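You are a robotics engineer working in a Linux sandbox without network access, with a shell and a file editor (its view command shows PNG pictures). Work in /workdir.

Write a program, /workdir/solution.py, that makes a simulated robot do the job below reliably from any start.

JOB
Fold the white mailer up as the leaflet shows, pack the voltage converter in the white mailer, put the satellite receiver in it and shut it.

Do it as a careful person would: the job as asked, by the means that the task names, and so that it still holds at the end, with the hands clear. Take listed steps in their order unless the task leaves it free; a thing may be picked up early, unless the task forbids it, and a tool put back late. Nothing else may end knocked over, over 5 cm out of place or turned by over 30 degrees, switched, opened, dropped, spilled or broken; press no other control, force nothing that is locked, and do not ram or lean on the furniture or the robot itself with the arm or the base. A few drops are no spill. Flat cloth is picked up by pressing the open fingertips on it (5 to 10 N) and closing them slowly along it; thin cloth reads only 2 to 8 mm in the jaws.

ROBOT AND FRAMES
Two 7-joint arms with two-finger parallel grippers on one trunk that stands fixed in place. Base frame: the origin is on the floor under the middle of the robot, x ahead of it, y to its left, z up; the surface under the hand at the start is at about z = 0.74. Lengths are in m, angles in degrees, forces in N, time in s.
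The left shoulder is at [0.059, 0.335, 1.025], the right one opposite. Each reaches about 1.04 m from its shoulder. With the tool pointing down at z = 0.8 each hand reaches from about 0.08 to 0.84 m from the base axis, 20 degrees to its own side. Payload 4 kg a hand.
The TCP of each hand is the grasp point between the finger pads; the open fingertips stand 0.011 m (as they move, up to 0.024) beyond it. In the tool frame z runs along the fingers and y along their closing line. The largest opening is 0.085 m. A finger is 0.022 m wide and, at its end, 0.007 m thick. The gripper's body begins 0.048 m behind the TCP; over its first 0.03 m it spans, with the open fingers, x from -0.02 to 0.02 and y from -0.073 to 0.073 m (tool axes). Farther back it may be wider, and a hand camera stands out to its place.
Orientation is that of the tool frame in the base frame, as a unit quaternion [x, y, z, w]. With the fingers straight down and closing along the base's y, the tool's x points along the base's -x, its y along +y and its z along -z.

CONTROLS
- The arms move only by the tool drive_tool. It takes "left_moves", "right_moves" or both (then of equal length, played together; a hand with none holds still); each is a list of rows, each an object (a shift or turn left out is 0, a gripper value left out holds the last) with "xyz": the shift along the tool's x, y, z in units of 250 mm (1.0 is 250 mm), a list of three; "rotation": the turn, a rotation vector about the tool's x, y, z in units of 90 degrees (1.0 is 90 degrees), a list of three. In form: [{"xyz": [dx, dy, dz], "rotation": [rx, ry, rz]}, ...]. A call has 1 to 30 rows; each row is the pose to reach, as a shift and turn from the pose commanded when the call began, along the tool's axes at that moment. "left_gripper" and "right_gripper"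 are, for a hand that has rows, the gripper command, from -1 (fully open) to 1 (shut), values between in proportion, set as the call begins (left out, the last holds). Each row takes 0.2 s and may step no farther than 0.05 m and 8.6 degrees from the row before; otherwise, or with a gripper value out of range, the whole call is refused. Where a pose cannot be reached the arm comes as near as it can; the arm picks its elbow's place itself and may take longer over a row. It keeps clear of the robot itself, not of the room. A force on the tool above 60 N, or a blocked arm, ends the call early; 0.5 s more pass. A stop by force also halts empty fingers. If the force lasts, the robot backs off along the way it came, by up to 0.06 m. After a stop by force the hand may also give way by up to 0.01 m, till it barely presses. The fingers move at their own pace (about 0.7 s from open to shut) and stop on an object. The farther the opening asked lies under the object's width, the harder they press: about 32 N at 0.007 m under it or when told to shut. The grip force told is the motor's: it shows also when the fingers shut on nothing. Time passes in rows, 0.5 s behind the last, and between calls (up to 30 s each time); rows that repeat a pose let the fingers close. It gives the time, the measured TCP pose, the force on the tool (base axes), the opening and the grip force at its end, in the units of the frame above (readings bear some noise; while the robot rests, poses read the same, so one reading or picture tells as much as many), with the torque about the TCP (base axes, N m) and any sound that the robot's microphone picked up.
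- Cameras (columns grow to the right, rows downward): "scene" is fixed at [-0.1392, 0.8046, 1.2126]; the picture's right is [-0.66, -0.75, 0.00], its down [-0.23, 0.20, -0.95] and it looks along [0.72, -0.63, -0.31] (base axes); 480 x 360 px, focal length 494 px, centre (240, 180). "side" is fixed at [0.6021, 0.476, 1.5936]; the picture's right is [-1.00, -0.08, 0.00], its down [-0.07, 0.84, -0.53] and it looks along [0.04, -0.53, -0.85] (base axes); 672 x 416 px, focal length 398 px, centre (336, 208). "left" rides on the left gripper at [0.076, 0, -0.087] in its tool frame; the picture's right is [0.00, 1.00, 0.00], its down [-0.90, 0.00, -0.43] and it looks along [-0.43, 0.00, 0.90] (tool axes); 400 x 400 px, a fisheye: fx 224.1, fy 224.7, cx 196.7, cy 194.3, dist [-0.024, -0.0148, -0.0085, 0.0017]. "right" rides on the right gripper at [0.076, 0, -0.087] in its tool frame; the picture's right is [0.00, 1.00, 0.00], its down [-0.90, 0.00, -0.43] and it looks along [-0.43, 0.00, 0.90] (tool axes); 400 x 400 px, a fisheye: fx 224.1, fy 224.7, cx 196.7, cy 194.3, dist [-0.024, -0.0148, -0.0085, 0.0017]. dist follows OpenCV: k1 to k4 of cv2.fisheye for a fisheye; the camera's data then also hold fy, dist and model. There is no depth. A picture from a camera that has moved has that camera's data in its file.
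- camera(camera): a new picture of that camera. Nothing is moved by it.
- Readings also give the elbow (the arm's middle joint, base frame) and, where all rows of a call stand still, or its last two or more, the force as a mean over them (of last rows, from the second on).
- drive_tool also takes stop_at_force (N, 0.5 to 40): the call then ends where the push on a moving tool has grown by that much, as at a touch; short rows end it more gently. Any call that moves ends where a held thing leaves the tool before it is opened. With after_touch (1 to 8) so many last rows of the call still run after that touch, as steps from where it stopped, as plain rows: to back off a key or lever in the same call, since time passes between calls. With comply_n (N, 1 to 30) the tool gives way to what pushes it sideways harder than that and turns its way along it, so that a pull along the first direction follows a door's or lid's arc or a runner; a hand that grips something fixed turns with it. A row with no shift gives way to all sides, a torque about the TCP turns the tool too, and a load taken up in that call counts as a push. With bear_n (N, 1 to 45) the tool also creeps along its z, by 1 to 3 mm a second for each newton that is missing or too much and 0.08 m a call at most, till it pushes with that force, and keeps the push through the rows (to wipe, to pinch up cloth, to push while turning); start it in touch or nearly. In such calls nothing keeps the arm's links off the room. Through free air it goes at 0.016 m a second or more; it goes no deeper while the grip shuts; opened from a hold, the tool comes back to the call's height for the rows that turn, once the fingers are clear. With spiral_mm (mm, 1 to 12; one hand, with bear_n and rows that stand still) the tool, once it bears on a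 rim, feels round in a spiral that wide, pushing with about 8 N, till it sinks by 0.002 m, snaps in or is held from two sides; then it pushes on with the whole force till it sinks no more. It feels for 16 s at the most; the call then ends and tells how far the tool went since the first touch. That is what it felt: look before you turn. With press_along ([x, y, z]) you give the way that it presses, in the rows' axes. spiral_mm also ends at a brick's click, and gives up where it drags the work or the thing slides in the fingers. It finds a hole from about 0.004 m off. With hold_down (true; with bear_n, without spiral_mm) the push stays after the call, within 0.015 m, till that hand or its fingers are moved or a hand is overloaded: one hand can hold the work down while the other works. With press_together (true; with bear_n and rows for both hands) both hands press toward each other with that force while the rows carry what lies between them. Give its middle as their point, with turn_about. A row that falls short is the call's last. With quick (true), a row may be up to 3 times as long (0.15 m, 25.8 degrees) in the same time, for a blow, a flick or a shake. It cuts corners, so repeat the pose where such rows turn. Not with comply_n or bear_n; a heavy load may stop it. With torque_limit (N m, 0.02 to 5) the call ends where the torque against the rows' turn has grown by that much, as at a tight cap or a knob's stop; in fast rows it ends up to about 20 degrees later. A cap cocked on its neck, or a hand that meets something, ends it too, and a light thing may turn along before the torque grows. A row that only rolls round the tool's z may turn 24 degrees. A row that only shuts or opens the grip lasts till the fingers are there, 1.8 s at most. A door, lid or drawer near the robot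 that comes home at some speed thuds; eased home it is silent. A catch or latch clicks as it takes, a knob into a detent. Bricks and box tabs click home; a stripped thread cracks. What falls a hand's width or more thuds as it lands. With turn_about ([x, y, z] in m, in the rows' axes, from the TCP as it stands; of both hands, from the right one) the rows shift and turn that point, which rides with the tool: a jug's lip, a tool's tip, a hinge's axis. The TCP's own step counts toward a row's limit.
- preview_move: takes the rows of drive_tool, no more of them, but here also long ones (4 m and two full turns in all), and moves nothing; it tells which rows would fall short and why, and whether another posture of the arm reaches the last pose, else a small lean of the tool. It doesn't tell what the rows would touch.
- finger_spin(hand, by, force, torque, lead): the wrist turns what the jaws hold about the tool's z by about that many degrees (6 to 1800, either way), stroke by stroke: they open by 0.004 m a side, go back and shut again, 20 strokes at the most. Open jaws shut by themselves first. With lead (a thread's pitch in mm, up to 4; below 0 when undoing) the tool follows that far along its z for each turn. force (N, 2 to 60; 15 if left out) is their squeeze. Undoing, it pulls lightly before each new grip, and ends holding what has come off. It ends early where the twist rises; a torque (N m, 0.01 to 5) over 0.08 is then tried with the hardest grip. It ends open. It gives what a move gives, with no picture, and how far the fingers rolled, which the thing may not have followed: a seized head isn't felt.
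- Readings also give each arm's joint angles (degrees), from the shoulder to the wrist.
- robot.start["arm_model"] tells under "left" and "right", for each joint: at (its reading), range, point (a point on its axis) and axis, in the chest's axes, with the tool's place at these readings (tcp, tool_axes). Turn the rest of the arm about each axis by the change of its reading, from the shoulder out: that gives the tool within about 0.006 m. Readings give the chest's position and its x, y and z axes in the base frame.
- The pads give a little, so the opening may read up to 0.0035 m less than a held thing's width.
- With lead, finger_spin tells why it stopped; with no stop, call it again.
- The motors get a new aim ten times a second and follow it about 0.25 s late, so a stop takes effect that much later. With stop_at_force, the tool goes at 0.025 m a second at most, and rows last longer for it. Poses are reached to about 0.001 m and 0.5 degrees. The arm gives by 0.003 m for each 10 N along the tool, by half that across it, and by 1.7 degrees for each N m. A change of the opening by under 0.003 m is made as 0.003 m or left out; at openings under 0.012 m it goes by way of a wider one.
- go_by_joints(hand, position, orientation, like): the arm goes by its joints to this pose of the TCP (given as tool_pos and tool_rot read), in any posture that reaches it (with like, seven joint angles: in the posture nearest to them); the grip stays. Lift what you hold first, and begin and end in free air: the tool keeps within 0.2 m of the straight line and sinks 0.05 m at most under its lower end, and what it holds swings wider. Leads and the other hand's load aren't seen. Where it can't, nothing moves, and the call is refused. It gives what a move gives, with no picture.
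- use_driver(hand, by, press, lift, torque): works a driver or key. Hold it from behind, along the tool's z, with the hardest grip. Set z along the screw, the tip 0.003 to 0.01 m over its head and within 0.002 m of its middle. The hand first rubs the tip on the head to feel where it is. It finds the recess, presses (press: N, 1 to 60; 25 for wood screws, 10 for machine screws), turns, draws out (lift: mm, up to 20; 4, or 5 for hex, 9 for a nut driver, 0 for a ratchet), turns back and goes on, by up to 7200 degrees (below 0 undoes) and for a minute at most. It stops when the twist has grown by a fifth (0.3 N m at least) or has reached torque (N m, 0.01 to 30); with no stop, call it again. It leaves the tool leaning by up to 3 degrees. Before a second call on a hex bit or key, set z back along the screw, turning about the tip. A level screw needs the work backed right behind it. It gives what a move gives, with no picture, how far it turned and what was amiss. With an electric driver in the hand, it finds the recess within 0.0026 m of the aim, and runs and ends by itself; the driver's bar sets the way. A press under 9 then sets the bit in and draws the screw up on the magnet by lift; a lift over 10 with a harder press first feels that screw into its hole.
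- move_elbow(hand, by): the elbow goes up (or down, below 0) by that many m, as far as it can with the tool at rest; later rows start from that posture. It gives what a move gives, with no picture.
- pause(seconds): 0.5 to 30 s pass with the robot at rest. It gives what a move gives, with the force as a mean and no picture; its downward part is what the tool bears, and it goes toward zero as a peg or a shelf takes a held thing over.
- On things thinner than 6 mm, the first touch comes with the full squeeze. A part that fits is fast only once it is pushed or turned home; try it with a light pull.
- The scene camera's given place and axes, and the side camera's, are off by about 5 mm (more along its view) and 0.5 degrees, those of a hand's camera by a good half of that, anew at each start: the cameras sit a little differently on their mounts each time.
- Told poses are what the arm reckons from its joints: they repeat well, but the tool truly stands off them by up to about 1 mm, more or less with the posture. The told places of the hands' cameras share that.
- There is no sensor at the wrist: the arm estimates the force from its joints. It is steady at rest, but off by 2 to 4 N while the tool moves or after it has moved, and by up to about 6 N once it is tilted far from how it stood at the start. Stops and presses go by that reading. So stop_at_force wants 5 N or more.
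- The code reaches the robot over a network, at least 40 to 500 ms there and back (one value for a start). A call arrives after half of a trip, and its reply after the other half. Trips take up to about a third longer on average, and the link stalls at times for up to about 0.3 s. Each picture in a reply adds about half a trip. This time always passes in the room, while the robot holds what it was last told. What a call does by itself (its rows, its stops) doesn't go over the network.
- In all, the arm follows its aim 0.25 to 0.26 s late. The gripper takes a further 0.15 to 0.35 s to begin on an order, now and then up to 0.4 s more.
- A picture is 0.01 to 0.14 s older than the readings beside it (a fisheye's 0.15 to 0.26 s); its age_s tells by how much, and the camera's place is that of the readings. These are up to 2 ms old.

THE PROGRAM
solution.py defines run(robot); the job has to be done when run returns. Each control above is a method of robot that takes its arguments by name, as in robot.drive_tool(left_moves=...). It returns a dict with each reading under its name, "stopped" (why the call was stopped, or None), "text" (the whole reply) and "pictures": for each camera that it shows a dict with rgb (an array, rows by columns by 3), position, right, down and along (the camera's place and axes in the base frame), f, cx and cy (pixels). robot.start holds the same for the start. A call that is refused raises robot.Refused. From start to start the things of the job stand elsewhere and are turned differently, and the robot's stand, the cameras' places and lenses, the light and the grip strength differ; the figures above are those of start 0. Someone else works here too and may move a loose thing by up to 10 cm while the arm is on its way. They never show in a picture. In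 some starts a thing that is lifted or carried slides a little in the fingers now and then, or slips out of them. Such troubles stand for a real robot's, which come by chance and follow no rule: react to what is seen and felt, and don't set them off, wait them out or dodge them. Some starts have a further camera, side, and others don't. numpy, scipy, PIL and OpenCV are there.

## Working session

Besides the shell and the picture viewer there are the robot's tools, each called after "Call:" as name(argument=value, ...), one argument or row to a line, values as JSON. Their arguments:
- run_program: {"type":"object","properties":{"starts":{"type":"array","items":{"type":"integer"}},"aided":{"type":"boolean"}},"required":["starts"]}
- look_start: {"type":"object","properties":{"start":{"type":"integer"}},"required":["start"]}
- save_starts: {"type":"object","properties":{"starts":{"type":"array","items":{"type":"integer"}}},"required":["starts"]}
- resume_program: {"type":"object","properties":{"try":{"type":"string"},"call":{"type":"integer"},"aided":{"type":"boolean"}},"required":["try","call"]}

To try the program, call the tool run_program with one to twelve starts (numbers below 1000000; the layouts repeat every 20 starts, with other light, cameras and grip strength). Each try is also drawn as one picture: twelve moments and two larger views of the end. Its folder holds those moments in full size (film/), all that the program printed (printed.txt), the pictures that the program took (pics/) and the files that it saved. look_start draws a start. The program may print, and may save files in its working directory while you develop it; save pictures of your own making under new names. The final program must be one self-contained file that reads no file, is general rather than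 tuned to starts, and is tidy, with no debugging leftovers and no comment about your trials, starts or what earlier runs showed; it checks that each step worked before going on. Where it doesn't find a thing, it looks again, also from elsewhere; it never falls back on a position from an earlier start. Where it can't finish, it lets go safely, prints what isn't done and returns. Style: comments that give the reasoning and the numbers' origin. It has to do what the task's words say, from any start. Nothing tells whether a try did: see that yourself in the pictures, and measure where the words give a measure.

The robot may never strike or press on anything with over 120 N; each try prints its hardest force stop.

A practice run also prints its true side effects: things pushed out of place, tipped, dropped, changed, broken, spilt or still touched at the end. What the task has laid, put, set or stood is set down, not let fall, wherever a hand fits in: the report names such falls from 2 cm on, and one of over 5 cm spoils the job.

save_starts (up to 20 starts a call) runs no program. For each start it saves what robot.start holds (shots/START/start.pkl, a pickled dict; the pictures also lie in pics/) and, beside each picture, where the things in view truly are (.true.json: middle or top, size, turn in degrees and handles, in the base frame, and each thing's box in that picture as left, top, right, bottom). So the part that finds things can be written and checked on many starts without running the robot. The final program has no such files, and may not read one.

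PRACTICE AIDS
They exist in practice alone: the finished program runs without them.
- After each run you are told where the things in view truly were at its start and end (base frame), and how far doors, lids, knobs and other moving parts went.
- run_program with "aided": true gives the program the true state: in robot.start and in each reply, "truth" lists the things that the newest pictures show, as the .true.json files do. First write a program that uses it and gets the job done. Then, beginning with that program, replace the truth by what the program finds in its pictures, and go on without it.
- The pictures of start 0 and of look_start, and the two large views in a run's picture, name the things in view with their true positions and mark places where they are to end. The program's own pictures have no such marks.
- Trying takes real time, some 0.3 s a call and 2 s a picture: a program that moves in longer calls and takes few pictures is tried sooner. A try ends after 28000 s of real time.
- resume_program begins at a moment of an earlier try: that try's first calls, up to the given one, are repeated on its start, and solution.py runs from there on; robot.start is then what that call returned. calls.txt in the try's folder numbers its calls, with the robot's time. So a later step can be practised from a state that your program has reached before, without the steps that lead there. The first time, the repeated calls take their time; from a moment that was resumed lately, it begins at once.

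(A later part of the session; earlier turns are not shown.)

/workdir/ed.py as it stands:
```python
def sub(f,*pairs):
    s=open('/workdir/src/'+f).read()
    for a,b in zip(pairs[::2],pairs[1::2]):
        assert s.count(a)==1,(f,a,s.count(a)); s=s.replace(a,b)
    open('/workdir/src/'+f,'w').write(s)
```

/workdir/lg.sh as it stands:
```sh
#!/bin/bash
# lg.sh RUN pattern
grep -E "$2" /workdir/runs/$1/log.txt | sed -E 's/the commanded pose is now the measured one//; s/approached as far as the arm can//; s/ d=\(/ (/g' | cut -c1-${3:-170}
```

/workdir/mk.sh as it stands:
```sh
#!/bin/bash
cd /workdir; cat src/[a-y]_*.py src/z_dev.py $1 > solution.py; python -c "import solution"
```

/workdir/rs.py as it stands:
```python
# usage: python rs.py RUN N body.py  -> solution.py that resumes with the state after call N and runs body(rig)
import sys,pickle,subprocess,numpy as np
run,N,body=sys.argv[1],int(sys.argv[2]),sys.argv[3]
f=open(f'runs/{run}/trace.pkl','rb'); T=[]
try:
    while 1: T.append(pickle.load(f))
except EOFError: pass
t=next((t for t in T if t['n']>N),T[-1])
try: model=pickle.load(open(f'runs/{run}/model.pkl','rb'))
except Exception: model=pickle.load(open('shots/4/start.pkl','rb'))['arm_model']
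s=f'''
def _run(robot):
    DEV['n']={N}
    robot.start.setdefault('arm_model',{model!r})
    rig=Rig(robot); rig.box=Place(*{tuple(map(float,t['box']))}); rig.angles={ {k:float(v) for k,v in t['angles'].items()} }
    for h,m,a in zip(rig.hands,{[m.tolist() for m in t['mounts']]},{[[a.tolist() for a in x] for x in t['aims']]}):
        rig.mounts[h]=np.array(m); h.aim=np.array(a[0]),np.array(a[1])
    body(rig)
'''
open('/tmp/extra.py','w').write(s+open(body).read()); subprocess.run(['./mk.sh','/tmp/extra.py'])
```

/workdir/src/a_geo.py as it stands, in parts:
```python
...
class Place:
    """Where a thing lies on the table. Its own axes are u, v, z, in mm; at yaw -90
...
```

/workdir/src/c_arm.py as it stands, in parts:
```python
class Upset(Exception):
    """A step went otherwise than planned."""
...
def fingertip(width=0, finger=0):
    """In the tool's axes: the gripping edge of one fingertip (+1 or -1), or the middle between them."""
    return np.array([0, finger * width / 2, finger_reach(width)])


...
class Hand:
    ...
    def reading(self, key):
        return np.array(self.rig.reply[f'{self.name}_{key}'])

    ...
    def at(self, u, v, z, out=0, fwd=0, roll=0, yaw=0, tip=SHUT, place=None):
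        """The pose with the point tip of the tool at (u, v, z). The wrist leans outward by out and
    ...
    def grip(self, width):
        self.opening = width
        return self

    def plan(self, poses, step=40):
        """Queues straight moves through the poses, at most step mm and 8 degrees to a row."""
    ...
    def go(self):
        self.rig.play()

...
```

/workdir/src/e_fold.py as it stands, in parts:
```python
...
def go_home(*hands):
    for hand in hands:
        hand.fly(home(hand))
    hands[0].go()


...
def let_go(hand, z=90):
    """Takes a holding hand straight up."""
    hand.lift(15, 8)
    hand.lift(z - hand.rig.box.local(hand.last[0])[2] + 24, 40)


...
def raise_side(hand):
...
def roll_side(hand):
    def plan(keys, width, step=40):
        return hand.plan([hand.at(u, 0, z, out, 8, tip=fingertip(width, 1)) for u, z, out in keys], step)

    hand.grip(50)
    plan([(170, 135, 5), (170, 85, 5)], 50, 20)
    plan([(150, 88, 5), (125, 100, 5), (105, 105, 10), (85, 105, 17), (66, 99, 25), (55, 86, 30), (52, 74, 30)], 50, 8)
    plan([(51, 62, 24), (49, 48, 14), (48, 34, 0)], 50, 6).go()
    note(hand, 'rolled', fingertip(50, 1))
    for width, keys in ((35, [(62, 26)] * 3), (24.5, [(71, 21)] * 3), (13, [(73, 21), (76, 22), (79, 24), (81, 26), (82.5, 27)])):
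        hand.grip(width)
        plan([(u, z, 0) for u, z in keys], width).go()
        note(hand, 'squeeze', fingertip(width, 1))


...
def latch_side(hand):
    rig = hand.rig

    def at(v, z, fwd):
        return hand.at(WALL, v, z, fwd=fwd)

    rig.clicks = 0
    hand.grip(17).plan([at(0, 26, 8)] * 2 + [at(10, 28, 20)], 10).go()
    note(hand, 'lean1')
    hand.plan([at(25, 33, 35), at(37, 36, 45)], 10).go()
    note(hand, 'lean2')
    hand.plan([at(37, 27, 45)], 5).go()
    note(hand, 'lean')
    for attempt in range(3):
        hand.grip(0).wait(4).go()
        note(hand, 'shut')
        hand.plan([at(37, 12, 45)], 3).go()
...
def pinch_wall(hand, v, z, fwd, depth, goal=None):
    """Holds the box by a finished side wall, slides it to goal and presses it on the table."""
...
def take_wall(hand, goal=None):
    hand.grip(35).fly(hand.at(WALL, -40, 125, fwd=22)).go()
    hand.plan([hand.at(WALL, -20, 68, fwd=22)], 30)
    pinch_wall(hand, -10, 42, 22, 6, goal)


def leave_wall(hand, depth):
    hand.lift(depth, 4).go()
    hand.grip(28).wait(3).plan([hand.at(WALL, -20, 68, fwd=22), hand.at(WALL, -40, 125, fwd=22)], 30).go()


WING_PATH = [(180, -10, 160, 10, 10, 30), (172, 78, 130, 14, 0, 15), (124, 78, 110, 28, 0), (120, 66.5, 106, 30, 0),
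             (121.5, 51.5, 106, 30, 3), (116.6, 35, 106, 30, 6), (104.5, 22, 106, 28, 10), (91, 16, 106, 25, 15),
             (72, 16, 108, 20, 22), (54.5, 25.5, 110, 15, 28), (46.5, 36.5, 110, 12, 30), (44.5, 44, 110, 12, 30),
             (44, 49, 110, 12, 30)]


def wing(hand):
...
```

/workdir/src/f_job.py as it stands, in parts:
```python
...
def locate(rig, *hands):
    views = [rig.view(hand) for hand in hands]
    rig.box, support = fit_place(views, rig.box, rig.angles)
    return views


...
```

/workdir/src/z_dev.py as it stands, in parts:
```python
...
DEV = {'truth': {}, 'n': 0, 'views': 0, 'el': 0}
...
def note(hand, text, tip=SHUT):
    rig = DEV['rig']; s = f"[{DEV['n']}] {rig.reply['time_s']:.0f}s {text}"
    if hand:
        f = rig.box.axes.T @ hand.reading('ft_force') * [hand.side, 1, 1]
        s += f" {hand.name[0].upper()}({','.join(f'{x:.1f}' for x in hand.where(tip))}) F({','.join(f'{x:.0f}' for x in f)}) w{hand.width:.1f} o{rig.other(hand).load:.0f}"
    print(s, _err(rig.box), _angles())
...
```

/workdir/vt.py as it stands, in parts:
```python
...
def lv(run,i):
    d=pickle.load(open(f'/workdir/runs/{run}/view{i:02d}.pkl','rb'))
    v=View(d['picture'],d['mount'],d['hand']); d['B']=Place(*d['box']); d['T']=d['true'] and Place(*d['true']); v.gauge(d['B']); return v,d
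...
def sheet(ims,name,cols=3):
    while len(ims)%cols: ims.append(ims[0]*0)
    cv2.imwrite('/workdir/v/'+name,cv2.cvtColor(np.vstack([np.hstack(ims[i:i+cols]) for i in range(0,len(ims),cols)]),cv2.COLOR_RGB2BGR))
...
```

View /workdir/start0/pics/000_side.png

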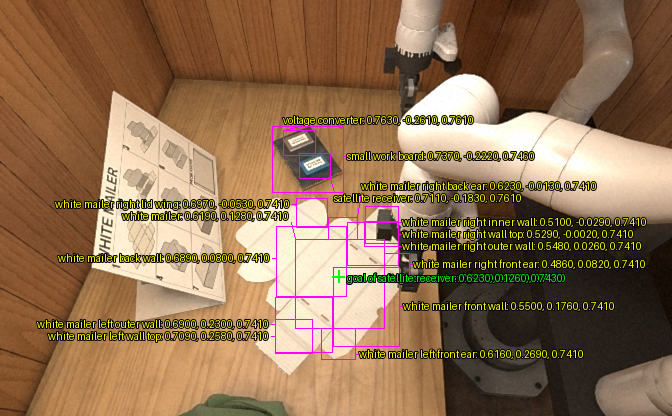

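View /workdir/runs/064_start26/film.png

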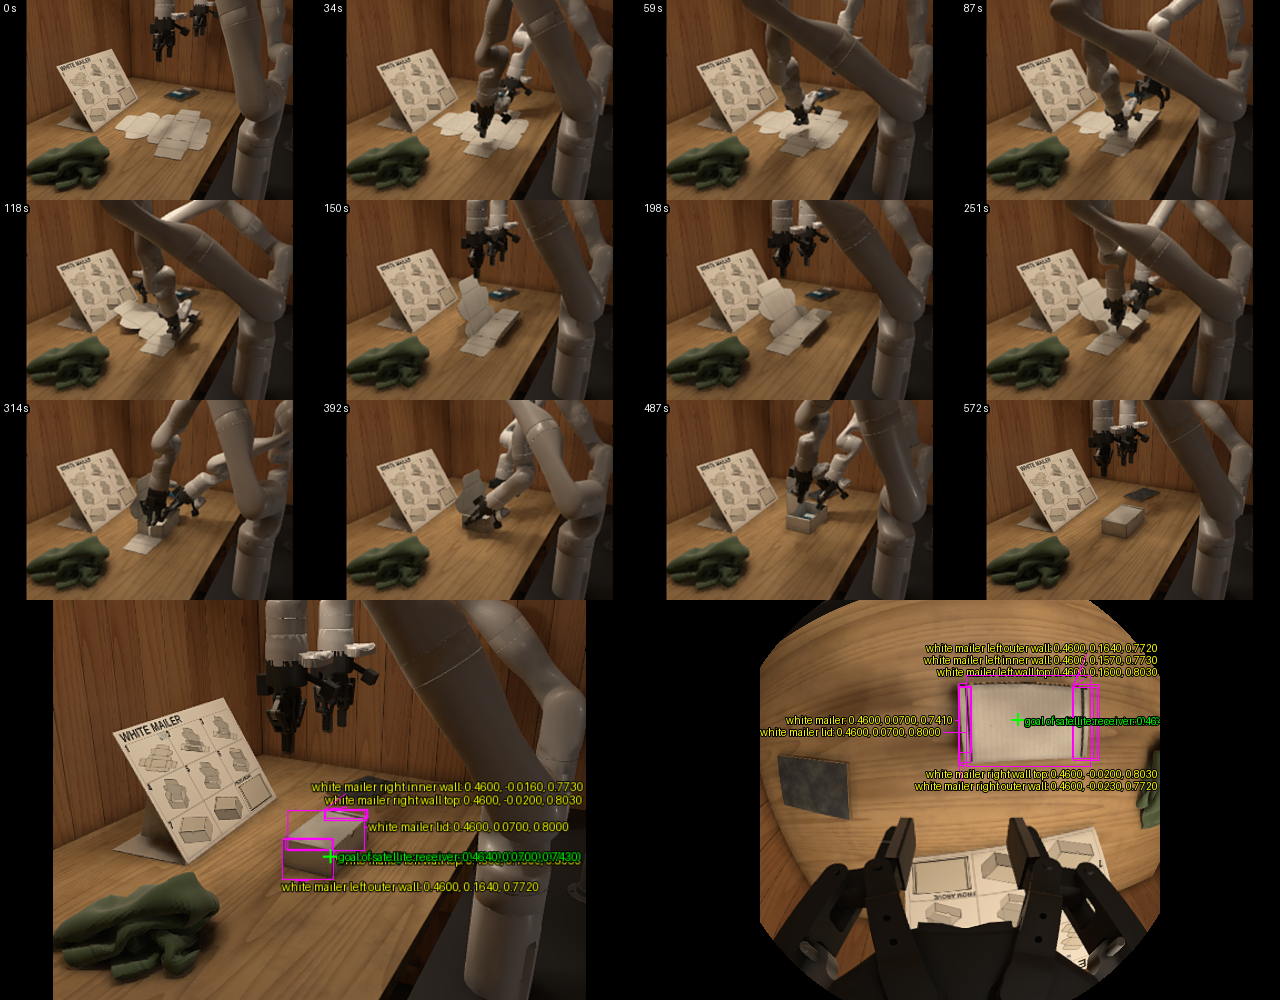

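```bash
cd /workdir; ./lg.sh 064_start26 . 150 | grep -v MOVED
```

```text
[4] 17s survey 712 (-3.4,1.1,0.2) 
[4] 17s goal 0.410 0.065 (-3.4,1.1,0.2) 
[6] 24s drag L(130.7,10.0,4.5) F(1,-0,5) w0.0 o5 (-3.5,1.1,0.2) 
[6] 24s drag R(133.9,11.9,5.4) F(2,-1,5) w0.0 o5 (-3.5,1.1,0.2) 
[12] 29s look5 lr before (-4.4,3.7,-1.3) after (0.2,1.4,-0.1) 
[14] 36s drag L(132.0,11.2,4.4) F(0,-1,6) w0.0 o8 (0.2,1.6,-0.1) 
[14] 36s drag R(133.2,11.8,5.0) F(1,1,8) w0.0 o6 (0.2,1.6,-0.1) 
[20] 41s look9 lr before (-6.4,2.8,-1.7) after (-0.7,1.3,-0.1) 
[29] 55s calibrated 0.36 0.36 [[1.29, 1.28, 0.01, -0.19, 0.37, 0.04], [-2.33, 2.01, -0.67, -0.02, 0.03, -0.27]] (0.7,-0.4,-0.2) 
[33] 63s look16 r before (0.7,-0.3,-0.2) after (-0.0,-0.1,-0.2) 
[35] 70s hook lag=6.8 aimed=-7.0 R(29.8,-114.3,0.4) F(-1,-11,3) w85.6 o42 (-0.0,-0.1,-0.2) 
[36] 74s hook16 lag=6.3 R(30.8,-111.2,13.4) F(-1,-8,-2) w85.3 o42 (0.4,1.1,0.4) FW=12
[38] 83s front fold R(28.7,-17.4,37.5) F(-1,-2,5) w85.3 o42 (0.6,1.7,0.5) FW=134
[42] 91s look18 lr before (0.5,1.3,0.5) after (0.2,-0.6,-0.2) FW=69
[42] 91s goal 0.405 0.070 (0.2,-0.6,-0.2) 
[46] 99s look19 r before (0.1,-0.4,-0.2) after (0.4,-0.8,-0.0) 
[49] 107s hook lag=4.4 aimed=-5.9 R(107.5,203.2,1.6) F(1,9,-0) w85.3 o45 (0.4,-0.9,-0.1) 
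[50] 111s hook16 lag=4.1 R(107.7,202.2,17.1) F(2,8,-1) w85.3 o45 (0.4,-1.0,-0.1) BW=4 L=4 RLW=3
[52] 124s back fold R(113.8,29.8,134.6) F(0,2,0) w85.3 o44 (0.5,-1.2,-0.2) BW=95 L=8 RLW=6
[58] 142s back fold R(114.0,-58.0,76.0) F(1,3,3) w85.3 o46 (0.5,-1.3,-0.3) BW=42 L=13 LBE=-3 RLW=9
[62] 150s look21 lr before (0.7,-1.4,-0.2) after (0.6,-0.3,-0.3) BW=68 L=1 RLW=2
[62] 150s goal 0.460 0.085 (0.6,-0.3,-0.3) 
[64] 155s drag L(132.6,11.4,4.4) F(1,-1,6) w0.0 o9 (0.6,-0.3,-0.3) 
[64] 155s drag R(132.6,10.6,5.2) F(2,-0,9) w0.0 o6 (0.6,-0.3,-0.3) 
[70] 160s look25 lr before (-1.1,1.0,0.2) after (0.7,-0.1,-0.3) BW=65
[75] 170s look26 r before (0.7,-0.1,-0.3) after (-0.6,0.1,-0.4) 
[78] 182s ear top R(53.2,52.6,29.3) F(1,-1,1) w0.0 o44 (-0.4,0.1,-0.4) BW=55 RBE=169
[82] 193s ear top R(54.9,-50.4,30.1) F(1,2,1) w0.0 o44 (-0.5,0.1,-0.4) RBE=88 FW=59 RFE=171
[86] 198s look28 lr before (-0.5,0.1,-0.4) after (0.8,-0.2,-0.2) RFE=89
[91] 207s look29 l before (0.8,-0.2,-0.2) after (1.6,0.7,-0.1) 
[94] 218s ear top L(54.5,52.9,29.0) F(1,-0,2) w0.0 o43 (1.4,0.7,-0.1) LBE=168
[98] 230s ear top L(54.9,-50.9,29.7) F(2,2,-0) w0.0 o43 (1.2,1.3,0.1) LBE=87 LFE=171
[102] 236s look31 lr before (1.6,0.7,-0.1) after (0.7,-0.3,-0.3) LFE=88
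[107] 244s look32 r before (0.6,-0.3,-0.3) after (-0.2,-1.4,0.0) 
[109] 251s hook lag=4.8 aimed=-5.5 R(218.3,-0.4,-0.1) F(8,-2,3) w62.1 o44 (-0.2,-1.4,0.0) 
[110] 254s hook16 lag=4.7 R(215.9,-0.3,15.7) F(7,0,2) w62.1 o44 (-0.2,-1.4,0.0) RWT=7 RIW=8
[112] 266s side over R(52.7,0.0,86.1) F(2,2,5) w60.5 o44 (-0.1,-0.6,-0.1) RBE=100 ROW=94 RWT=44 RIW=14 RFE=100
[115] 276s ears touch L(90.0,4.2,61.2) F(1,0,7) w87.5 o0 (-2.3,-1.6,-0.1) RBE=88 ROW=46 FW=62 RWT=20 RIW=4 RFE=89
[116] 277s ears L(90.5,1.7,59.6) F(-1,2,4) w62.9 o0 (-2.2,-1.4,0.0) BW=68 FW=70
[117] 279s ears L(90.6,0.3,56.4) F(-0,0,2) w38.3 o0 (-2.2,-1.4,0.0) BW=79 FW=77
[118] 280s ears L(88.1,5.9,47.0) F(1,-2,9) w20.5 o0 (-2.2,-1.4,0.0) BW=90 L=-2 LBE=90 FW=92
[120] 290s rolled R(47.3,0.4,34.6) F(-0,-0,3) w50.5 o8 (-2.4,-1.6,-0.2) ROW=88 RWT=97 RIW=32
[121] 292s squeeze R(60.6,-0.1,26.0) F(-3,1,2) w35.9 o8 (-2.2,-1.4,0.0) RIW=50
[122] 293s squeeze R(69.4,0.3,21.6) F(-4,0,3) w25.7 o8 (-2.3,-1.4,0.0) RIW=63
[123] 295s squeeze R(79.8,0.6,26.8) F(-4,1,0) w19.2 o8 (1.7,-1.4,0.0) LBE=87 RWT=83 RIW=84 tilt2
[124] 297s lean1 R(90.6,10.1,27.5) F(-1,-1,2) w18.9 o7 (5.1,3.2,2.4) LBE=80 LFE=81 tilt1
[125] 299s lean2 R(89.7,36.4,37.0) F(4,-1,3) w19.2 o6 (4.1,14.0,7.1) RWT=77 RIW=91
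[126] 300s lean R(89.7,37.5,34.7) F(3,-1,16) w19.7 o7 (4.1,14.0,7.1) 
[127] 303s shut R(89.8,37.6,34.7) F(6,-1,16) w16.7 o7 (3.5,14.4,6.9) RBE=93 RWT=72 RIW=100 RFE=93
[128] 304s press clicks=0 R(89.8,38.5,32.1) F(8,-3,42) w16.7 o7 (3.5,14.4,6.9) 
[129] 306s press clicks=0 R(89.6,38.8,30.0) F(9,-3,45) w17.3 o6 (3.5,14.4,6.9) 
[130] 307s press clicks=0 R(89.6,38.8,29.3) F(10,-4,50) w17.3 o6 (3.5,14.4,6.9) 
[131] 310s eased clicks=0 R(90.2,37.2,28.7) F(6,0,14) w11.6 o8 (1.7,15.0,5.3) RBE=90 RIW=109 RFE=90
[133] 314s shut R(89.1,36.1,28.3) F(1,-1,6) w10.0 o4 (-0.4,16.7,2.3) RWT=75 RIW=105
  > [134] heard: click, click
[134] 316s press clicks=2 R(88.8,36.4,26.6) F(4,-6,33) w10.0 o3 (-0.4,16.7,2.3) RWT=82 RIW=99
[135] 318s press clicks=2 R(88.7,37.4,22.8) F(3,-5,35) w10.0 o3 (-0.4,16.7,2.3) 
[136] 319s press clicks=2 R(89.1,37.3,22.0) F(3,-7,42) w10.0 o3 (-0.4,16.7,2.3) RWT=86 RIW=94
[137] 322s eased clicks=2 R(89.1,37.1,21.9) F(1,-0,3) w10.0 o4 (-0.3,16.5,2.1) RWT=89 RIW=91
[139] 327s pinch R(90.6,-0.6,29.4) F(0,-0,1) w9.7 o-2 (1.2,20.6,-0.6) BW=88
[140] 329s pinch R(89.6,-0.2,29.6) F(1,-4,16) w9.7 o-2 (-0.2,20.8,0.2) 
[142] 332s look33 l before (-0.1,21.0,0.0) after (0.2,-4.5,-1.8) 
  (truth taken)
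[145] 341s hook lag=4.7 aimed=-6.7 L(217.0,0.3,0.1) F(8,1,-0) w62.1 o15 (1.1,-0.1,0.2) 
[146] 345s hook16 lag=3.9 L(213.8,0.8,16.4) F(6,-2,0) w62.1 o13 (2.0,0.3,0.2) LWT=7 LIW=7
[148] 356s side over L(53.5,1.1,85.8) F(1,1,2) w60.8 o13 (2.4,1.0,-0.0) LOW=79 FW=89 LWT=66 LIW=13 LFE=88
[151] 369s rolled L(48.4,0.9,34.4) F(-0,1,1) w50.8 o9 (0.8,-0.3,0.3) LBE=89 LOW=88 LWT=98 LIW=29
[152] 370s squeeze L(62.1,1.0,26.2) F(-3,-0,-1) w35.1 o11 (0.0,-0.3,0.3) LIW=48
[153] 372s squeeze L(71.0,0.5,21.0) F(-2,-0,-1) w24.8 o9 (-0.3,-1.0,0.6) LIW=62
[154] 374s squeeze L(81.2,0.5,26.7) F(-4,-0,-3) w18.1 o9 (-2.0,-0.8,0.3) LWT=80 LIW=89 tilt2
[155] 377s lean1 L(88.4,9.8,28.2) F(-2,-2,-2) w17.5 o8 (-1.8,0.7,-0.3) 
[156] 380s lean2 L(90.5,37.4,36.5) F(1,-1,-1) w17.5 o11 (-0.9,0.0,0.0) LWT=70 LIW=106
[157] 381s lean L(91.2,38.0,27.2) F(0,-0,0) w17.5 o8 (-0.9,0.0,0.0) 
[158] 383s shut L(91.3,37.9,27.2) F(-0,-1,-0) w9.2 o8 (-1.0,-0.3,0.3) LIW=108
  > [159] heard: click, click
[159] 385s press clicks=2 L(91.1,38.4,25.9) F(3,-9,26) w9.7 o9 (-0.9,0.0,0.0) LWT=80 LIW=100
[160] 386s press clicks=2 L(90.9,39.2,23.7) F(4,-10,33) w9.7 o7 (-0.6,0.0,0.0) 
[161] 388s press clicks=2 L(91.0,39.2,22.8) F(5,-10,40) w9.7 o6 (-0.6,0.0,0.0) LWT=85 LIW=95
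[162] 389s press clicks=2 L(91.0,39.2,22.2) F(5,-11,44) w9.7 o6 (-0.6,0.0,0.0) LWT=89 LIW=92
[163] 392s eased clicks=2 L(91.0,38.2,22.0) F(2,-0,-1) w9.7 o8 (-0.6,-0.2,0.3) LWT=92 LIW=88
[169] 403s look35 lr before (1.1,-1.3,0.3) after (0.6,-4.8,-0.3) 
  (truth taken)
[174] 413s device e=(2,-0,21,0) (-0.1,0.3,0.3) 
  ELBOW [175] [0.3158, -0.3789, 1.3548]
[176] 418s gripped R(408.3,48.9,14.5) F(-1,-0,2) w52.1 o-0 (-0.1,0.3,0.3) 
[178] 421s carried e=(0,5,58,0) R(189.7,-14.2,51.6) F(0,0,0) w52.1 o0 (-0.3,0.2,-0.1) 
[180] 421s look39 l before (-0.3,0.2,-0.1) after (0.8,-4.1,-0.2) 
  (truth taken)
[182] 427s set R(-37.5,2.7,14.9) F(-0,1,1) w52.1 o-1 (0.1,-0.1,0.1) 
[189] 438s device e=(-0,-0,21,0) (0.6,0.0,0.3) 
[191] 443s gripped R(319.1,73.3,15.5) F(0,0,1) w48.1 o-0 (0.3,-0.2,0.1) 
[193] 446s carried e=(1,4,58,0) R(189.7,-15.3,52.0) F(1,-0,1) w48.1 o-0 (0.3,0.1,-0.3) 
[195] 446s look43 l before (0.3,0.1,-0.3) after (1.2,-4.4,-0.5) 
  (truth taken)
[197] 452s set R(35.8,3.1,14.4) F(-0,-1,2) w48.1 o-1 (0.1,-0.2,0.2) 
[204] 462s look45 lr before (0.1,-0.3,0.3) after (0.7,-5.1,-0.2) 
  (truth taken)
[207] 469s pinch R(90.2,-10.6,42.2) F(1,-0,2) w9.7 o-0 (0.4,0.2,-0.1) 
[208] 471s pinch R(90.3,-9.2,42.2) F(3,2,15) w9.7 o-0 (0.7,2.0,-0.6) 
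[209] 471s look46 l before (0.7,2.0,-0.6) after (1.7,-3.8,0.2) 
  (truth taken)
[212] 483s wing top L(43.9,49.4,109.4) F(-0,-3,1) w0.0 o11 (-0.3,-0.0,0.0) L=-7 LLW=172
[218] 494s look48 lr before (-0.3,-2.0,0.6) after (0.4,-5.5,-0.2) L=-1 LLW=94 RWT=86
  (truth taken)
[221] 502s pinch L(90.9,-9.2,41.6) F(1,-0,-1) w9.7 o1 (-0.5,-0.0,0.0) 
[222] 505s pinch L(90.7,-8.6,41.6) F(0,-2,14) w9.7 o1 (-0.4,0.9,-0.2) 
[224] 507s look49 r before (-0.4,0.9,-0.2) after (-0.8,-4.3,-0.7) 
  (truth taken)
[227] 520s wing top R(44.3,48.5,109.7) F(1,-2,2) w0.0 o10 (-0.6,1.0,0.7) L=-5 RLW=172
[230] 531s flap R(-0.4,1.9,150.4) F(1,-2,4) w0.0 o7 (-0.5,1.1,0.2) L=-1 RLW=94 TF=109
[234] 538s pinch L(90.1,-9.6,41.3) F(0,-1,-1) w9.7 o0 (0.2,0.1,0.2) TF=56 tilt1
[235] 541s pinch L(90.4,-9.0,41.3) F(2,0,-1) w9.7 o1 (-0.2,-0.0,0.0) tilt1
[240] 548s look51 lr before (-0.3,0.0,0.0) after (0.8,-5.4,-0.2) LWT=89
  (truth taken)
[243] 562s tucked R(-0.6,-22.8,76.2) F(1,1,4) w41.6 o0 (0.4,3.0,0.0) BW=91 L=68 TF=111
[244] 565s lid down R(-0.2,-35.5,58.9) F(1,1,9) w56.7 o0 (0.2,-0.0,0.0) L=91 TF=88
[248] 571s look53 lr before (0.0,0.0,0.0) after (0.4,-0.7,-0.3) 
[248] 571s END (0.4,-0.7,-0.3) 
```

```bash
cd /workdir; cat > t26.py <<'E'
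from vt import *
run=sys.argv[1]; ims=[]
for i in sys.argv[2:]:
    v,d=lv(run,int(i)); im=np.uint8(v.rgb).copy(); cv2.putText(im,i,(5,20),0,0.7,(255,255,0),2); ims.append(im)
sheet(ims,'a.png',4)
E
python t26.py 064_start26 17 18 20 21 27 28 30 31 34 35 44 45 47 48 50 51
```

```text
(no output)
```

View /workdir/v/a.png

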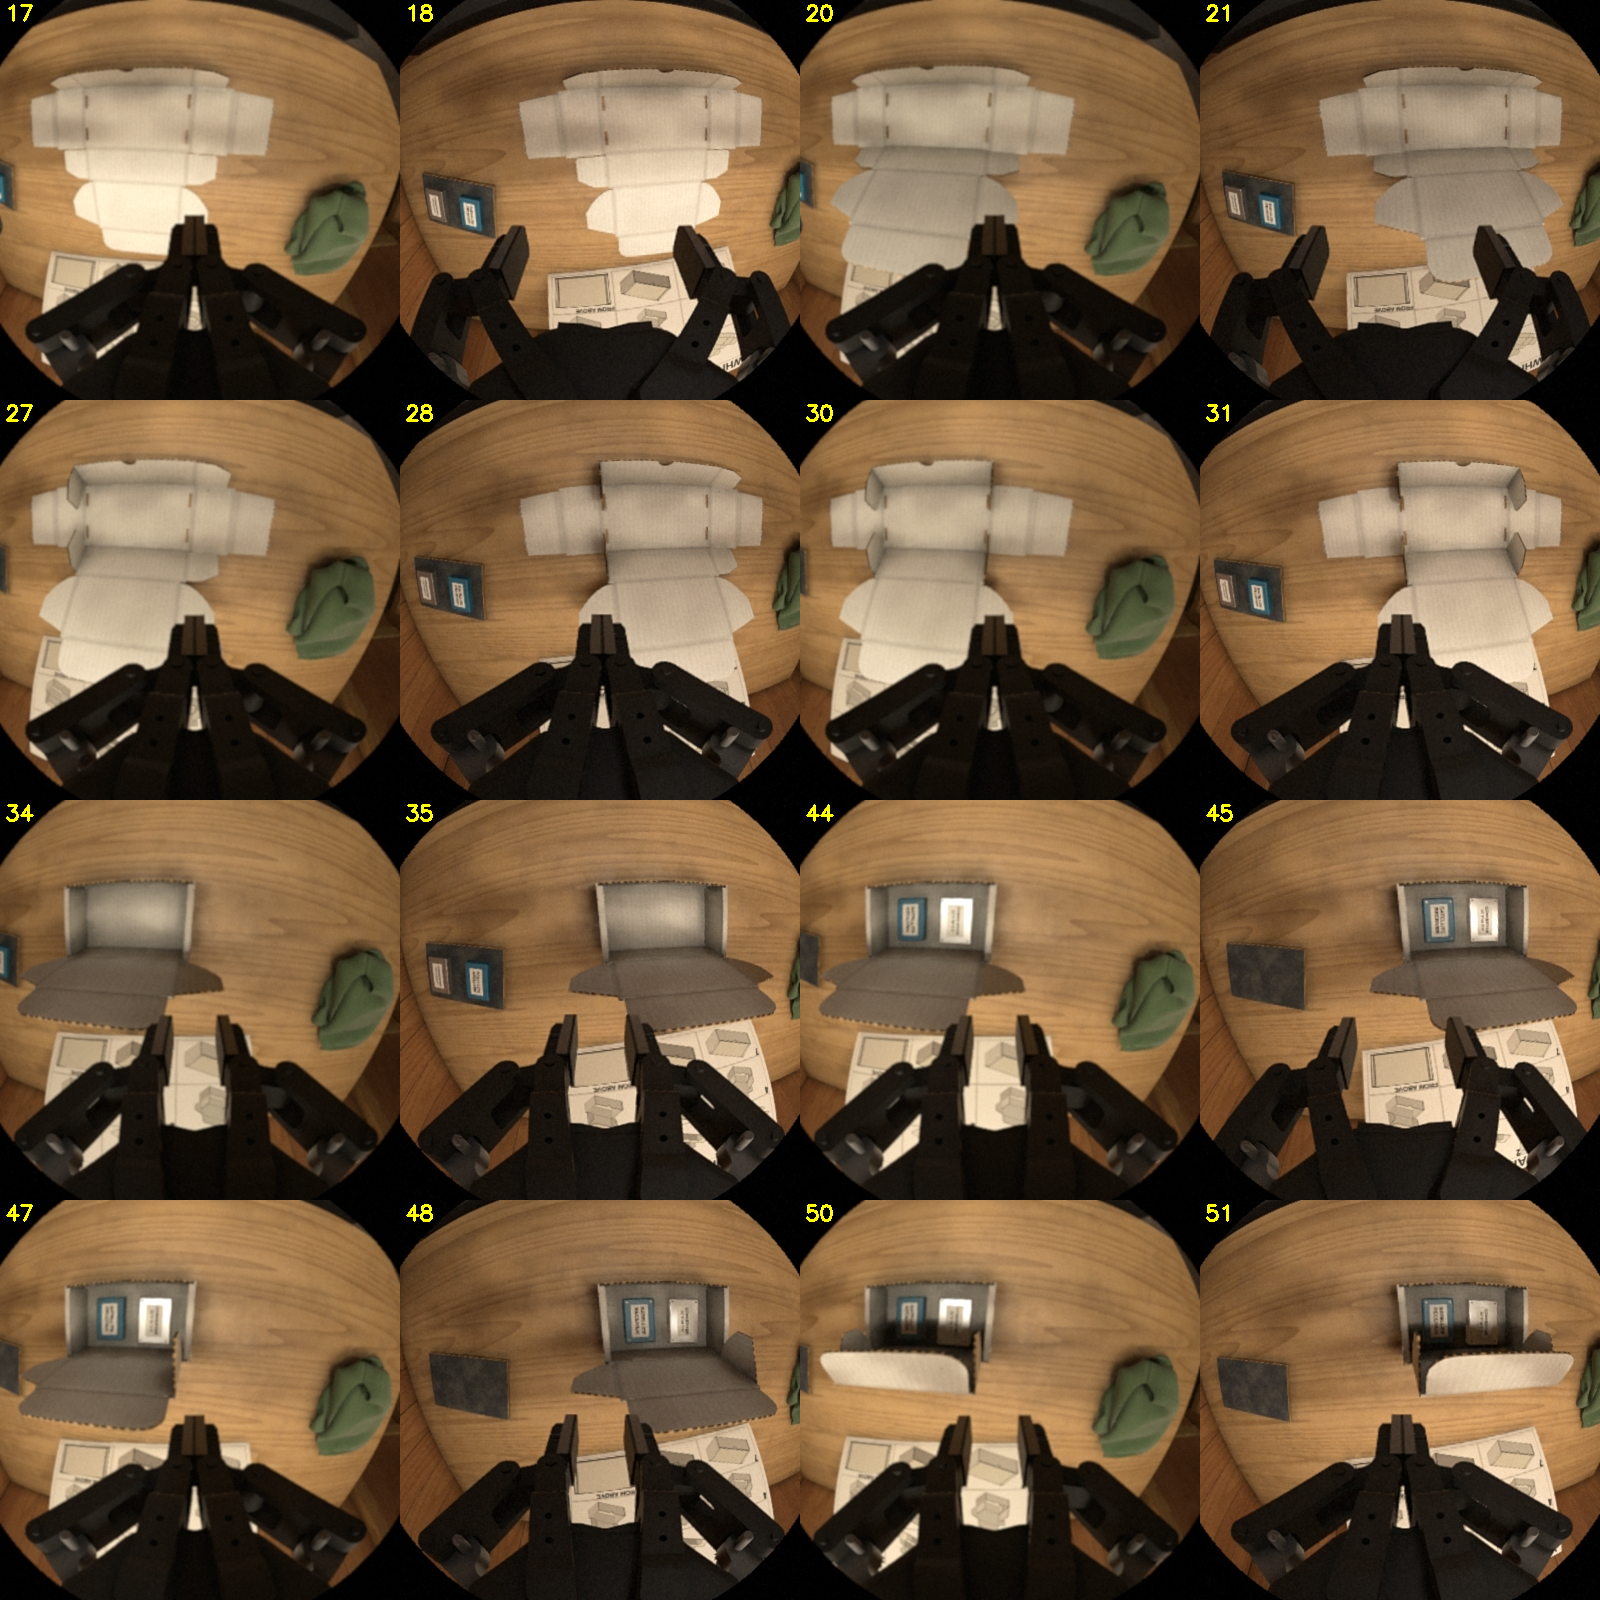

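```bash
cd /workdir; for r in 064_start27 063_start4 063_start13; do echo $r; ./lg.sh $r "squeeze|lean|shut|press|eased|rolled" 120 | head -14; done
cat > b1.py <<'E'
def ang(): return ' '.join(f"{n[6:9]}={DEV['truth'].get('white mailer '+n,{}).get('now')}" for n in ('right outer wall','right wall top','right inner wall'))
def body(rig):
    hand=rig.right
    def sq(w,cmd,z=21,out=0,n=3):
        hand.grip(cmd).plan([hand.at(95.5,0,z,out,8,tip=fingertip(w,-1))]*n).go(); note(hand,f'sq {cmd} g{hand.reading("grasp_force")} '+ang(),fingertip(hand.width,-1))
    sq(24,24); sq(19,17); sq(16,10); sq(14,0)
    for i in range(4):
        w=hand.width
        if w<11: break
        sq(w+4,w+4); sq(max(w-3,10),0)
E
python rs.py 064_start26 122 b1.py
```

```text
064_start27
[123] 239s rolled R(47.3,1.0,34.6) F(1,1,1) w50.4 o8 (-4.7,0.0,-0.2) RIW=32 ROW=88 RFE=89 RWT=98 RBE=89
[124] 241s squeeze R(60.5,1.0,26.0) F(-2,1,-1) w35.6 o8 (-4.5,0.0,-0.2) RIW=50
[125] 242s squeeze R(68.7,1.0,21.4) F(-4,1,-0) w25.2 o8 (-4.5,0.1,-0.2) RIW=63
[126] 244s squeeze R(80.3,1.1,27.4) F(-3,2,-0) w18.0 o7 (0.0,-0.1,-0.2) LBE=83 RIW=89 RWT=80 tilt2
[127] 247s lean1 R(89.8,9.9,27.8) F(0,-0,-0) w18.0 o7 (2.1,3.9,1.7) LFE=82 LBE=78
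[129] 250s lean2 R(90.5,36.7,36.6) F(1,-3,2) w18.4 o4 (2.7,14.7,6.2) FW=89 LFE=78 RIW=92 RWT=76
[130] 251s lean R(89.8,37.5,33.7) F(2,-2,12) w18.8 o4 (2.7,14.7,6.2) 
[131] 254s shut R(89.3,36.3,32.7) F(3,-3,11) w10.0 o4 (-1.1,18.1,2.7) RIW=108 RWT=72
[132] 255s press clicks=0 R(89.4,36.4,32.3) F(5,-11,41) w10.0 o3 (-1.1,18.1,2.7) RIW=102 RWT=78
[133] 256s press clicks=2 R(89.1,36.2,31.3) F(5,-13,47) w10.0 o2 (-1.3,18.1,2.7) RIW=98 RWT=83
[134] 259s eased clicks=2 R(88.9,36.3,31.1) F(4,-7,16) w10.0 o3 (-1.6,18.8,2.4) FW=91
[149] 300s rolled L(48.0,-0.3,33.7) F(-1,0,0) w50.4 o13 (1.9,2.0,0.1) LOW=90 LWT=99 LBE=89 LIW=31
[150] 301s squeeze L(62.8,-0.6,25.3) F(-2,0,1) w35.6 o10 (1.5,1.3,0.5) LIW=52
[151] 302s squeeze L(69.9,-0.4,21.5) F(-3,-1,2) w24.8 o12 (1.6,1.5,0.2) LIW=62
063_start4
[107] 228s rolled R(48.4,1.2,35.4) F(-1,-3,2) w51.2 o15 (-1.8,0.2,-0.2) RBE=89 ROW=89 RIW=32 RWT=98
[108] 229s squeeze R(61.5,0.2,27.0) F(-3,-3,2) w35.2 o15 (-1.7,0.3,-0.3) RIW=50
[109] 230s squeeze R(71.4,1.2,19.7) F(-5,-1,2) w24.4 o15 (-0.8,0.7,-0.2) RIW=63
[110] 232s squeeze R(79.2,1.3,19.7) F(-8,-2,9) w20.8 o14 (-0.3,0.7,-0.2) RIW=79 RWT=86
[112] 236s lean R(90.9,36.0,28.4) F(3,-7,12) w17.3 o7 (4.2,12.0,5.0) LBE=85 RIW=101 LFE=82 RWT=71 RFE=90
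[113] 238s shut R(90.7,36.0,27.9) F(4,-7,11) w10.8 o8 (2.3,13.0,3.8) RIW=106 RWT=74
[114] 240s press clicks=2 R(90.7,36.5,24.5) F(5,-10,27) w10.8 o8 (2.3,13.0,3.8) RIW=99 RWT=81
[115] 241s press clicks=2 R(90.5,36.8,21.8) F(6,-10,37) w10.8 o7 (2.3,13.0,3.8) 
[116] 242s press clicks=2 R(90.7,36.8,21.4) F(6,-11,42) w10.8 o7 (2.3,13.0,3.8) RIW=96 RWT=84
[117] 243s press clicks=2 R(90.7,36.8,21.0) F(6,-11,45) w10.8 o7 (2.3,13.0,3.8) 
[118] 245s eased clicks=2 R(90.6,35.1,21.8) F(1,-6,-0) w10.3 o8 (2.1,13.0,3.1) RIW=92 RWT=88
[132] 285s rolled L(48.0,0.2,33.5) F(-2,-0,3) w50.4 o12 (1.0,1.0,-0.0) LBE=90 LWT=99 LIW=29
[133] 286s squeeze L(61.9,-0.9,25.2) F(-3,1,2) w35.5 o10 (0.5,1.0,-0.1) LIW=48
[134] 288s squeeze L(74.0,0.5,19.2) F(-5,0,6) w24.4 o9 (-1.5,1.0,-0.1) LIW=63
063_start13
[107] 250s rolled R(47.9,0.8,35.0) F(1,0,1) w50.4 o8 (-3.3,1.4,-0.2) LBE=92 ROW=90 RIW=32 RWT=98
[108] 252s squeeze R(61.4,0.9,25.7) F(-3,-0,-0) w35.6 o8 (-3.2,1.3,-0.3) RIW=52
[109] 253s squeeze R(72.6,1.0,20.0) F(-4,-1,2) w23.9 o10 (-0.1,1.3,-0.3) RIW=65
[110] 254s squeeze R(79.5,1.4,20.1) F(-3,-2,8) w20.0 o10 (0.2,1.6,-0.1) LBE=89 RIW=81 RWT=85
[112] 259s lean R(89.0,36.5,30.1) F(3,-3,12) w17.6 o3 (3.1,12.7,4.6) LBE=85 RIW=97 RWT=74 LFE=82 FW=90
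[113] 262s shut R(89.4,36.5,29.0) F(3,-4,10) w9.7 o3 (-0.0,16.3,2.2) RIW=104
[114] 263s press clicks=0 R(89.4,36.7,28.9) F(5,-6,37) w9.7 o3 (0.1,16.6,1.7) RWT=77
[115] 265s press clicks=2 R(89.1,37.0,28.1) F(5,-8,47) w9.9 o2 (-0.1,16.7,1.7) RIW=99 RWT=81
[116] 267s eased clicks=2 R(88.9,37.0,27.7) F(3,-3,10) w9.7 o3 (-0.6,17.3,1.5) RIW=96 RWT=84
[131] 312s rolled L(47.2,-0.1,33.7) F(-2,-1,3) w50.0 o9 (0.5,1.0,-0.5) LBE=90 LWT=99 LIW=27
[132] 314s squeeze L(61.2,-0.1,25.4) F(-1,0,0) w35.1 o10 (0.1,0.7,-0.2) LIW=46
[133] 315s squeeze L(74.0,-0.3,17.6) F(-2,-1,2) w23.9 o12 (-0.9,0.2,-0.2) LWT=95 LIW=66
[134] 316s squeeze L(85.8,0.4,18.0) F(1,-2,9) w9.7 o10 (-0.5,1.0,-0.5) LWT=74 LIW=106
[135] 320s lean L(90.3,37.2,23.9) F(1,-0,-2) w15.5 o9 (-1.0,1.0,-0.5) LWT=81 LIW=98
```

Call:
resume_program(
  try="064_start26",
  call=122,
  aided=true,
)

```text
start 26: the program ran to its end; ended at 300 s after 4 calls; force stops 0; side effects: pm box left front ear is still touched; pm box left back ear is still touched; pm box right side is still touched; pm box right inner is still touched; pm box lid is still touched; picture: runs/067_start26/film.png
truly, at the start (base frame, m): white mailer middle [0.382, 0.066, 0.741], turned -80.0 degrees; voltage converter middle [0.53, -0.381, 0.761], turned -14.0 degrees; white mailer inside top [0.386, 0.067, 0.743], turned -80.0 degrees; satellite receiver middle [0.554, -0.289, 0.761], turned -14.0 degrees; white mailer back wall middle [0.465, 0.081, 0.741], turned to -0.0 degrees (shut 90.0, open 0.0); white mailer lid middle [0.547, 0.095, 0.741], turned to -0.0 degrees (shut 90.0, open 0.0); white mailer left back ear middle [0.444, 0.192, 0.741], turned to 0.0 degrees (shut 90.0, open 0.0); white mailer right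 back ear middle [0.483, -0.032, 0.741], turned to 0.0 degrees (shut 90.0, open 0.0); white mailer left lid wing middle [0.529, 0.198, 0.741], turned to 0.0 degrees (shut 90.0, open 0.0); white mailer left outer wall middle [0.36, 0.188, 0.741], turned to -0.0 degrees (shut 90.0, open 0.0); small work board middle [0.542, -0.335, 0.746], turned -14.0 degrees; white mailer right lid wing middle [0.565, -0.008, 0.741], turned to 0.0 degrees (shut 90.0, open 0.0); white mailer right outer wall middle [0.403, -0.056, 0.741], turned to -0.0 degrees (shut 90.0, open 0.0); white mailer front wall middle [0.299, 0.052, 0.741], turned to 0.0 degrees (shut 90.0, open 0.0); white mailer left wall top middle [0.354, 0.222, 0.741], turned to 0.0 degrees (shut 90.0, open 0.0); white mailer tuck flap middle [0.625, 0.109, 0.741], turned to -0.0 degrees (shut 90.0, open 0.0)
truly, at the end (base frame, m): white mailer middle [0.457, 0.082, 0.741], turned -90.0 degrees; voltage converter middle [0.53, -0.381, 0.761], turned -14.0 degrees; white mailer inside top [0.461, 0.082, 0.743], turned -90.0 degrees; satellite receiver middle [0.554, -0.289, 0.761], turned -14.0 degrees; white mailer right inner wall middle [0.457, -0.005, 0.775], turned to 110.7 degrees (shut 90.0, open 0.0); white mailer right outer wall middle [0.457, -0.011, 0.772], turned to 90.0 degrees (shut 90.0, open 0.0); white mailer right wall top middle [0.457, -0.008, 0.804], turned to 69.4 degrees (shut 90.0, open 0.0); white mailer right front ear middle [0.427, -0.008, 0.77], turned to 89.5 degrees (shut 90.0, open 0.0); white mailer right back ear middle [0.487, -0.008, 0.77], turned to 89.5 degrees (shut 90.0, open 0.0); white mailer left back ear middle [0.486, 0.174, 0.77], turned to 86.6 degrees (shut 90.0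, open 0.0); white mailer left front ear middle [0.427, 0.173, 0.77], turned to 87.2 degrees (shut 90.0, open 0.0); white mailer left lid wing middle [0.511, 0.187, 0.855], turned to -0.0 degrees (shut 90.0, open 0.0); white mailer left outer wall middle [0.456, 0.206, 0.742], turned to 0.0 degrees (shut 90.0, open 0.0); white mailer right lid wing middle [0.511, -0.022, 0.855], turned to 1.4 degrees (shut 90.0, open 0.0); white mailer left wall top middle [0.456, 0.24, 0.742], turned to 0.1 degrees (shut 90.0, open 0.0); white mailer front wall middle [0.403, 0.082, 0.772], turned to 91.4 degrees (shut 90.0, open 0.0)
truly, parts that move: white mailer back wall turns from 90 (shut) to 0 (open) degrees: -0 at the start, -0 to 94.9 on the way, 90.5 at the end; white mailer lid turns from 90 (shut) to 0 (open) degrees: -0 at the start, -1.9 to 13.4 on the way, -1.9 at the end; white mailer left back ear turns from 90 (shut) to 0 (open) degrees: 0 at the start, -2.6 to 168.1 on the way, 86.6 at the end; white mailer right back ear turns from 90 (shut) to 0 (open) degrees: 0 at the start, -1 to 169.2 on the way, 89.5 at the end; white mailer left lid wing turns from 90 (shut) to 0 (open) degrees: 0 at the start, 0 to 0 on the way, -0 at the end; white mailer left outer wall turns from 90 (shut) to 0 (open) degrees: -0 at the start, -0.3 to 0.1 on the way, 0 at the end; white mailer right lid wing turns from 90 (shut) to 0 (open) degrees: 0 at the start, 0 to 9.4 on the way, 1.4 at the end; white mailer right outer wall turns from 90 (shut) to 0 (open) degrees: -0 at the start, -0 to 94.2 on the way, 90 at the end
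```

```bash
cd /workdir; ./lg.sh 067_start26 . 200
```

```text
[123] 295s sq 24 g1.2 out=89.1 wal=97.7 inn=63.1 R(94.3,0.2,21.2) F(-4,0,3) w25.7 o8 (-2.3,-1.4,0.0) RIW=63 ROW=89 RWT=98 RFE=89 RBE=89 LBE=90 LFE=90 FW=91
[124] 296s sq 17 g12.8 out=89.0 wal=91.0 inn=72.3 R(94.8,1.4,21.6) F(-4,-1,3) w21.9 o8 (-0.0,-0.7,0.5) RIW=72 RWT=91
[125] 298s sq 10 g18.0 out=89.0 wal=84.4 inn=81.8 R(95.1,1.0,22.0) F(-4,0,3) w20.0 o8 (0.1,-0.7,0.5) RIW=82 RWT=84
[126] 300s sq 0 g15.0 out=90.0 wal=69.4 inn=110.7 R(94.6,1.0,22.5) F(-1,0,7) w9.2 o8 (0.5,-0.6,0.3) RIW=111 RWT=69 LBE=87 LFE=87
[126] 300s END (0.5,-0.6,0.3) 
```

```bash
cd /workdir; python - <<'E'
from ed import sub
sub('e_fold.py',
'''    for width, keys in ((35, [(62, 26)] * 3), (24.5, [(71, 21)] * 3), (13, [(73, 21), (76, 22), (79, 24), (81, 26), (82.5, 27)])):
        hand.grip(width)
        plan([(u, z, 0) for u, z in keys], width).go()
        note(hand, 'squeeze', fingertip(width, 1))
''','''    hand.grip(35)
    plan([(62, 26, 0)] * 3, 35).go()
    squeeze(hand, (24, 24), (19, 17), (16, 10), (13, 0))
    for _ in range(3):
        if hand.width < 12:
            return
        width = hand.width
        squeeze(hand, (width + 4, width + 4), (width - 3, 0))
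    raise Upset('the inner wall does not come up to the outer one')


def squeeze(hand, *steps):
    for width, order in steps:
        hand.grip(order).plan([hand.at(95.5, 0, 21, fwd=8, tip=fingertip(width, -1))] * 3).go()
        note(hand, f'squeeze {order:.0f}', fingertip(hand.width, -1))
''',
'''    hand.grip(17).plan([at(0, 26, 8)] * 2 + [at(10, 28, 20)], 10).go()
''','''    hand.grip(16).plan([at(0, 22, 8)] * 3 + [at(10, 27, 20)], 10).go()
''')
E
cat > b1.py <<'E'
def body(rig):
    hand=rig.right
    squeeze(hand, (24, 24), (19, 17), (16, 10), (13, 0))
    latch_side(hand)
    let_go(rig.left,110)
    pinch_wall(hand, 0, 30, 10, 8, Place(rig.box.x,0.03,-90))
    go_home(rig.left)
    locate(rig,rig.left)
    raise_side(rig.left); roll_side(rig.left); latch_side(rig.left)
E
python rs.py 064_start26 122 b1.py
```

```text
(no output)
```

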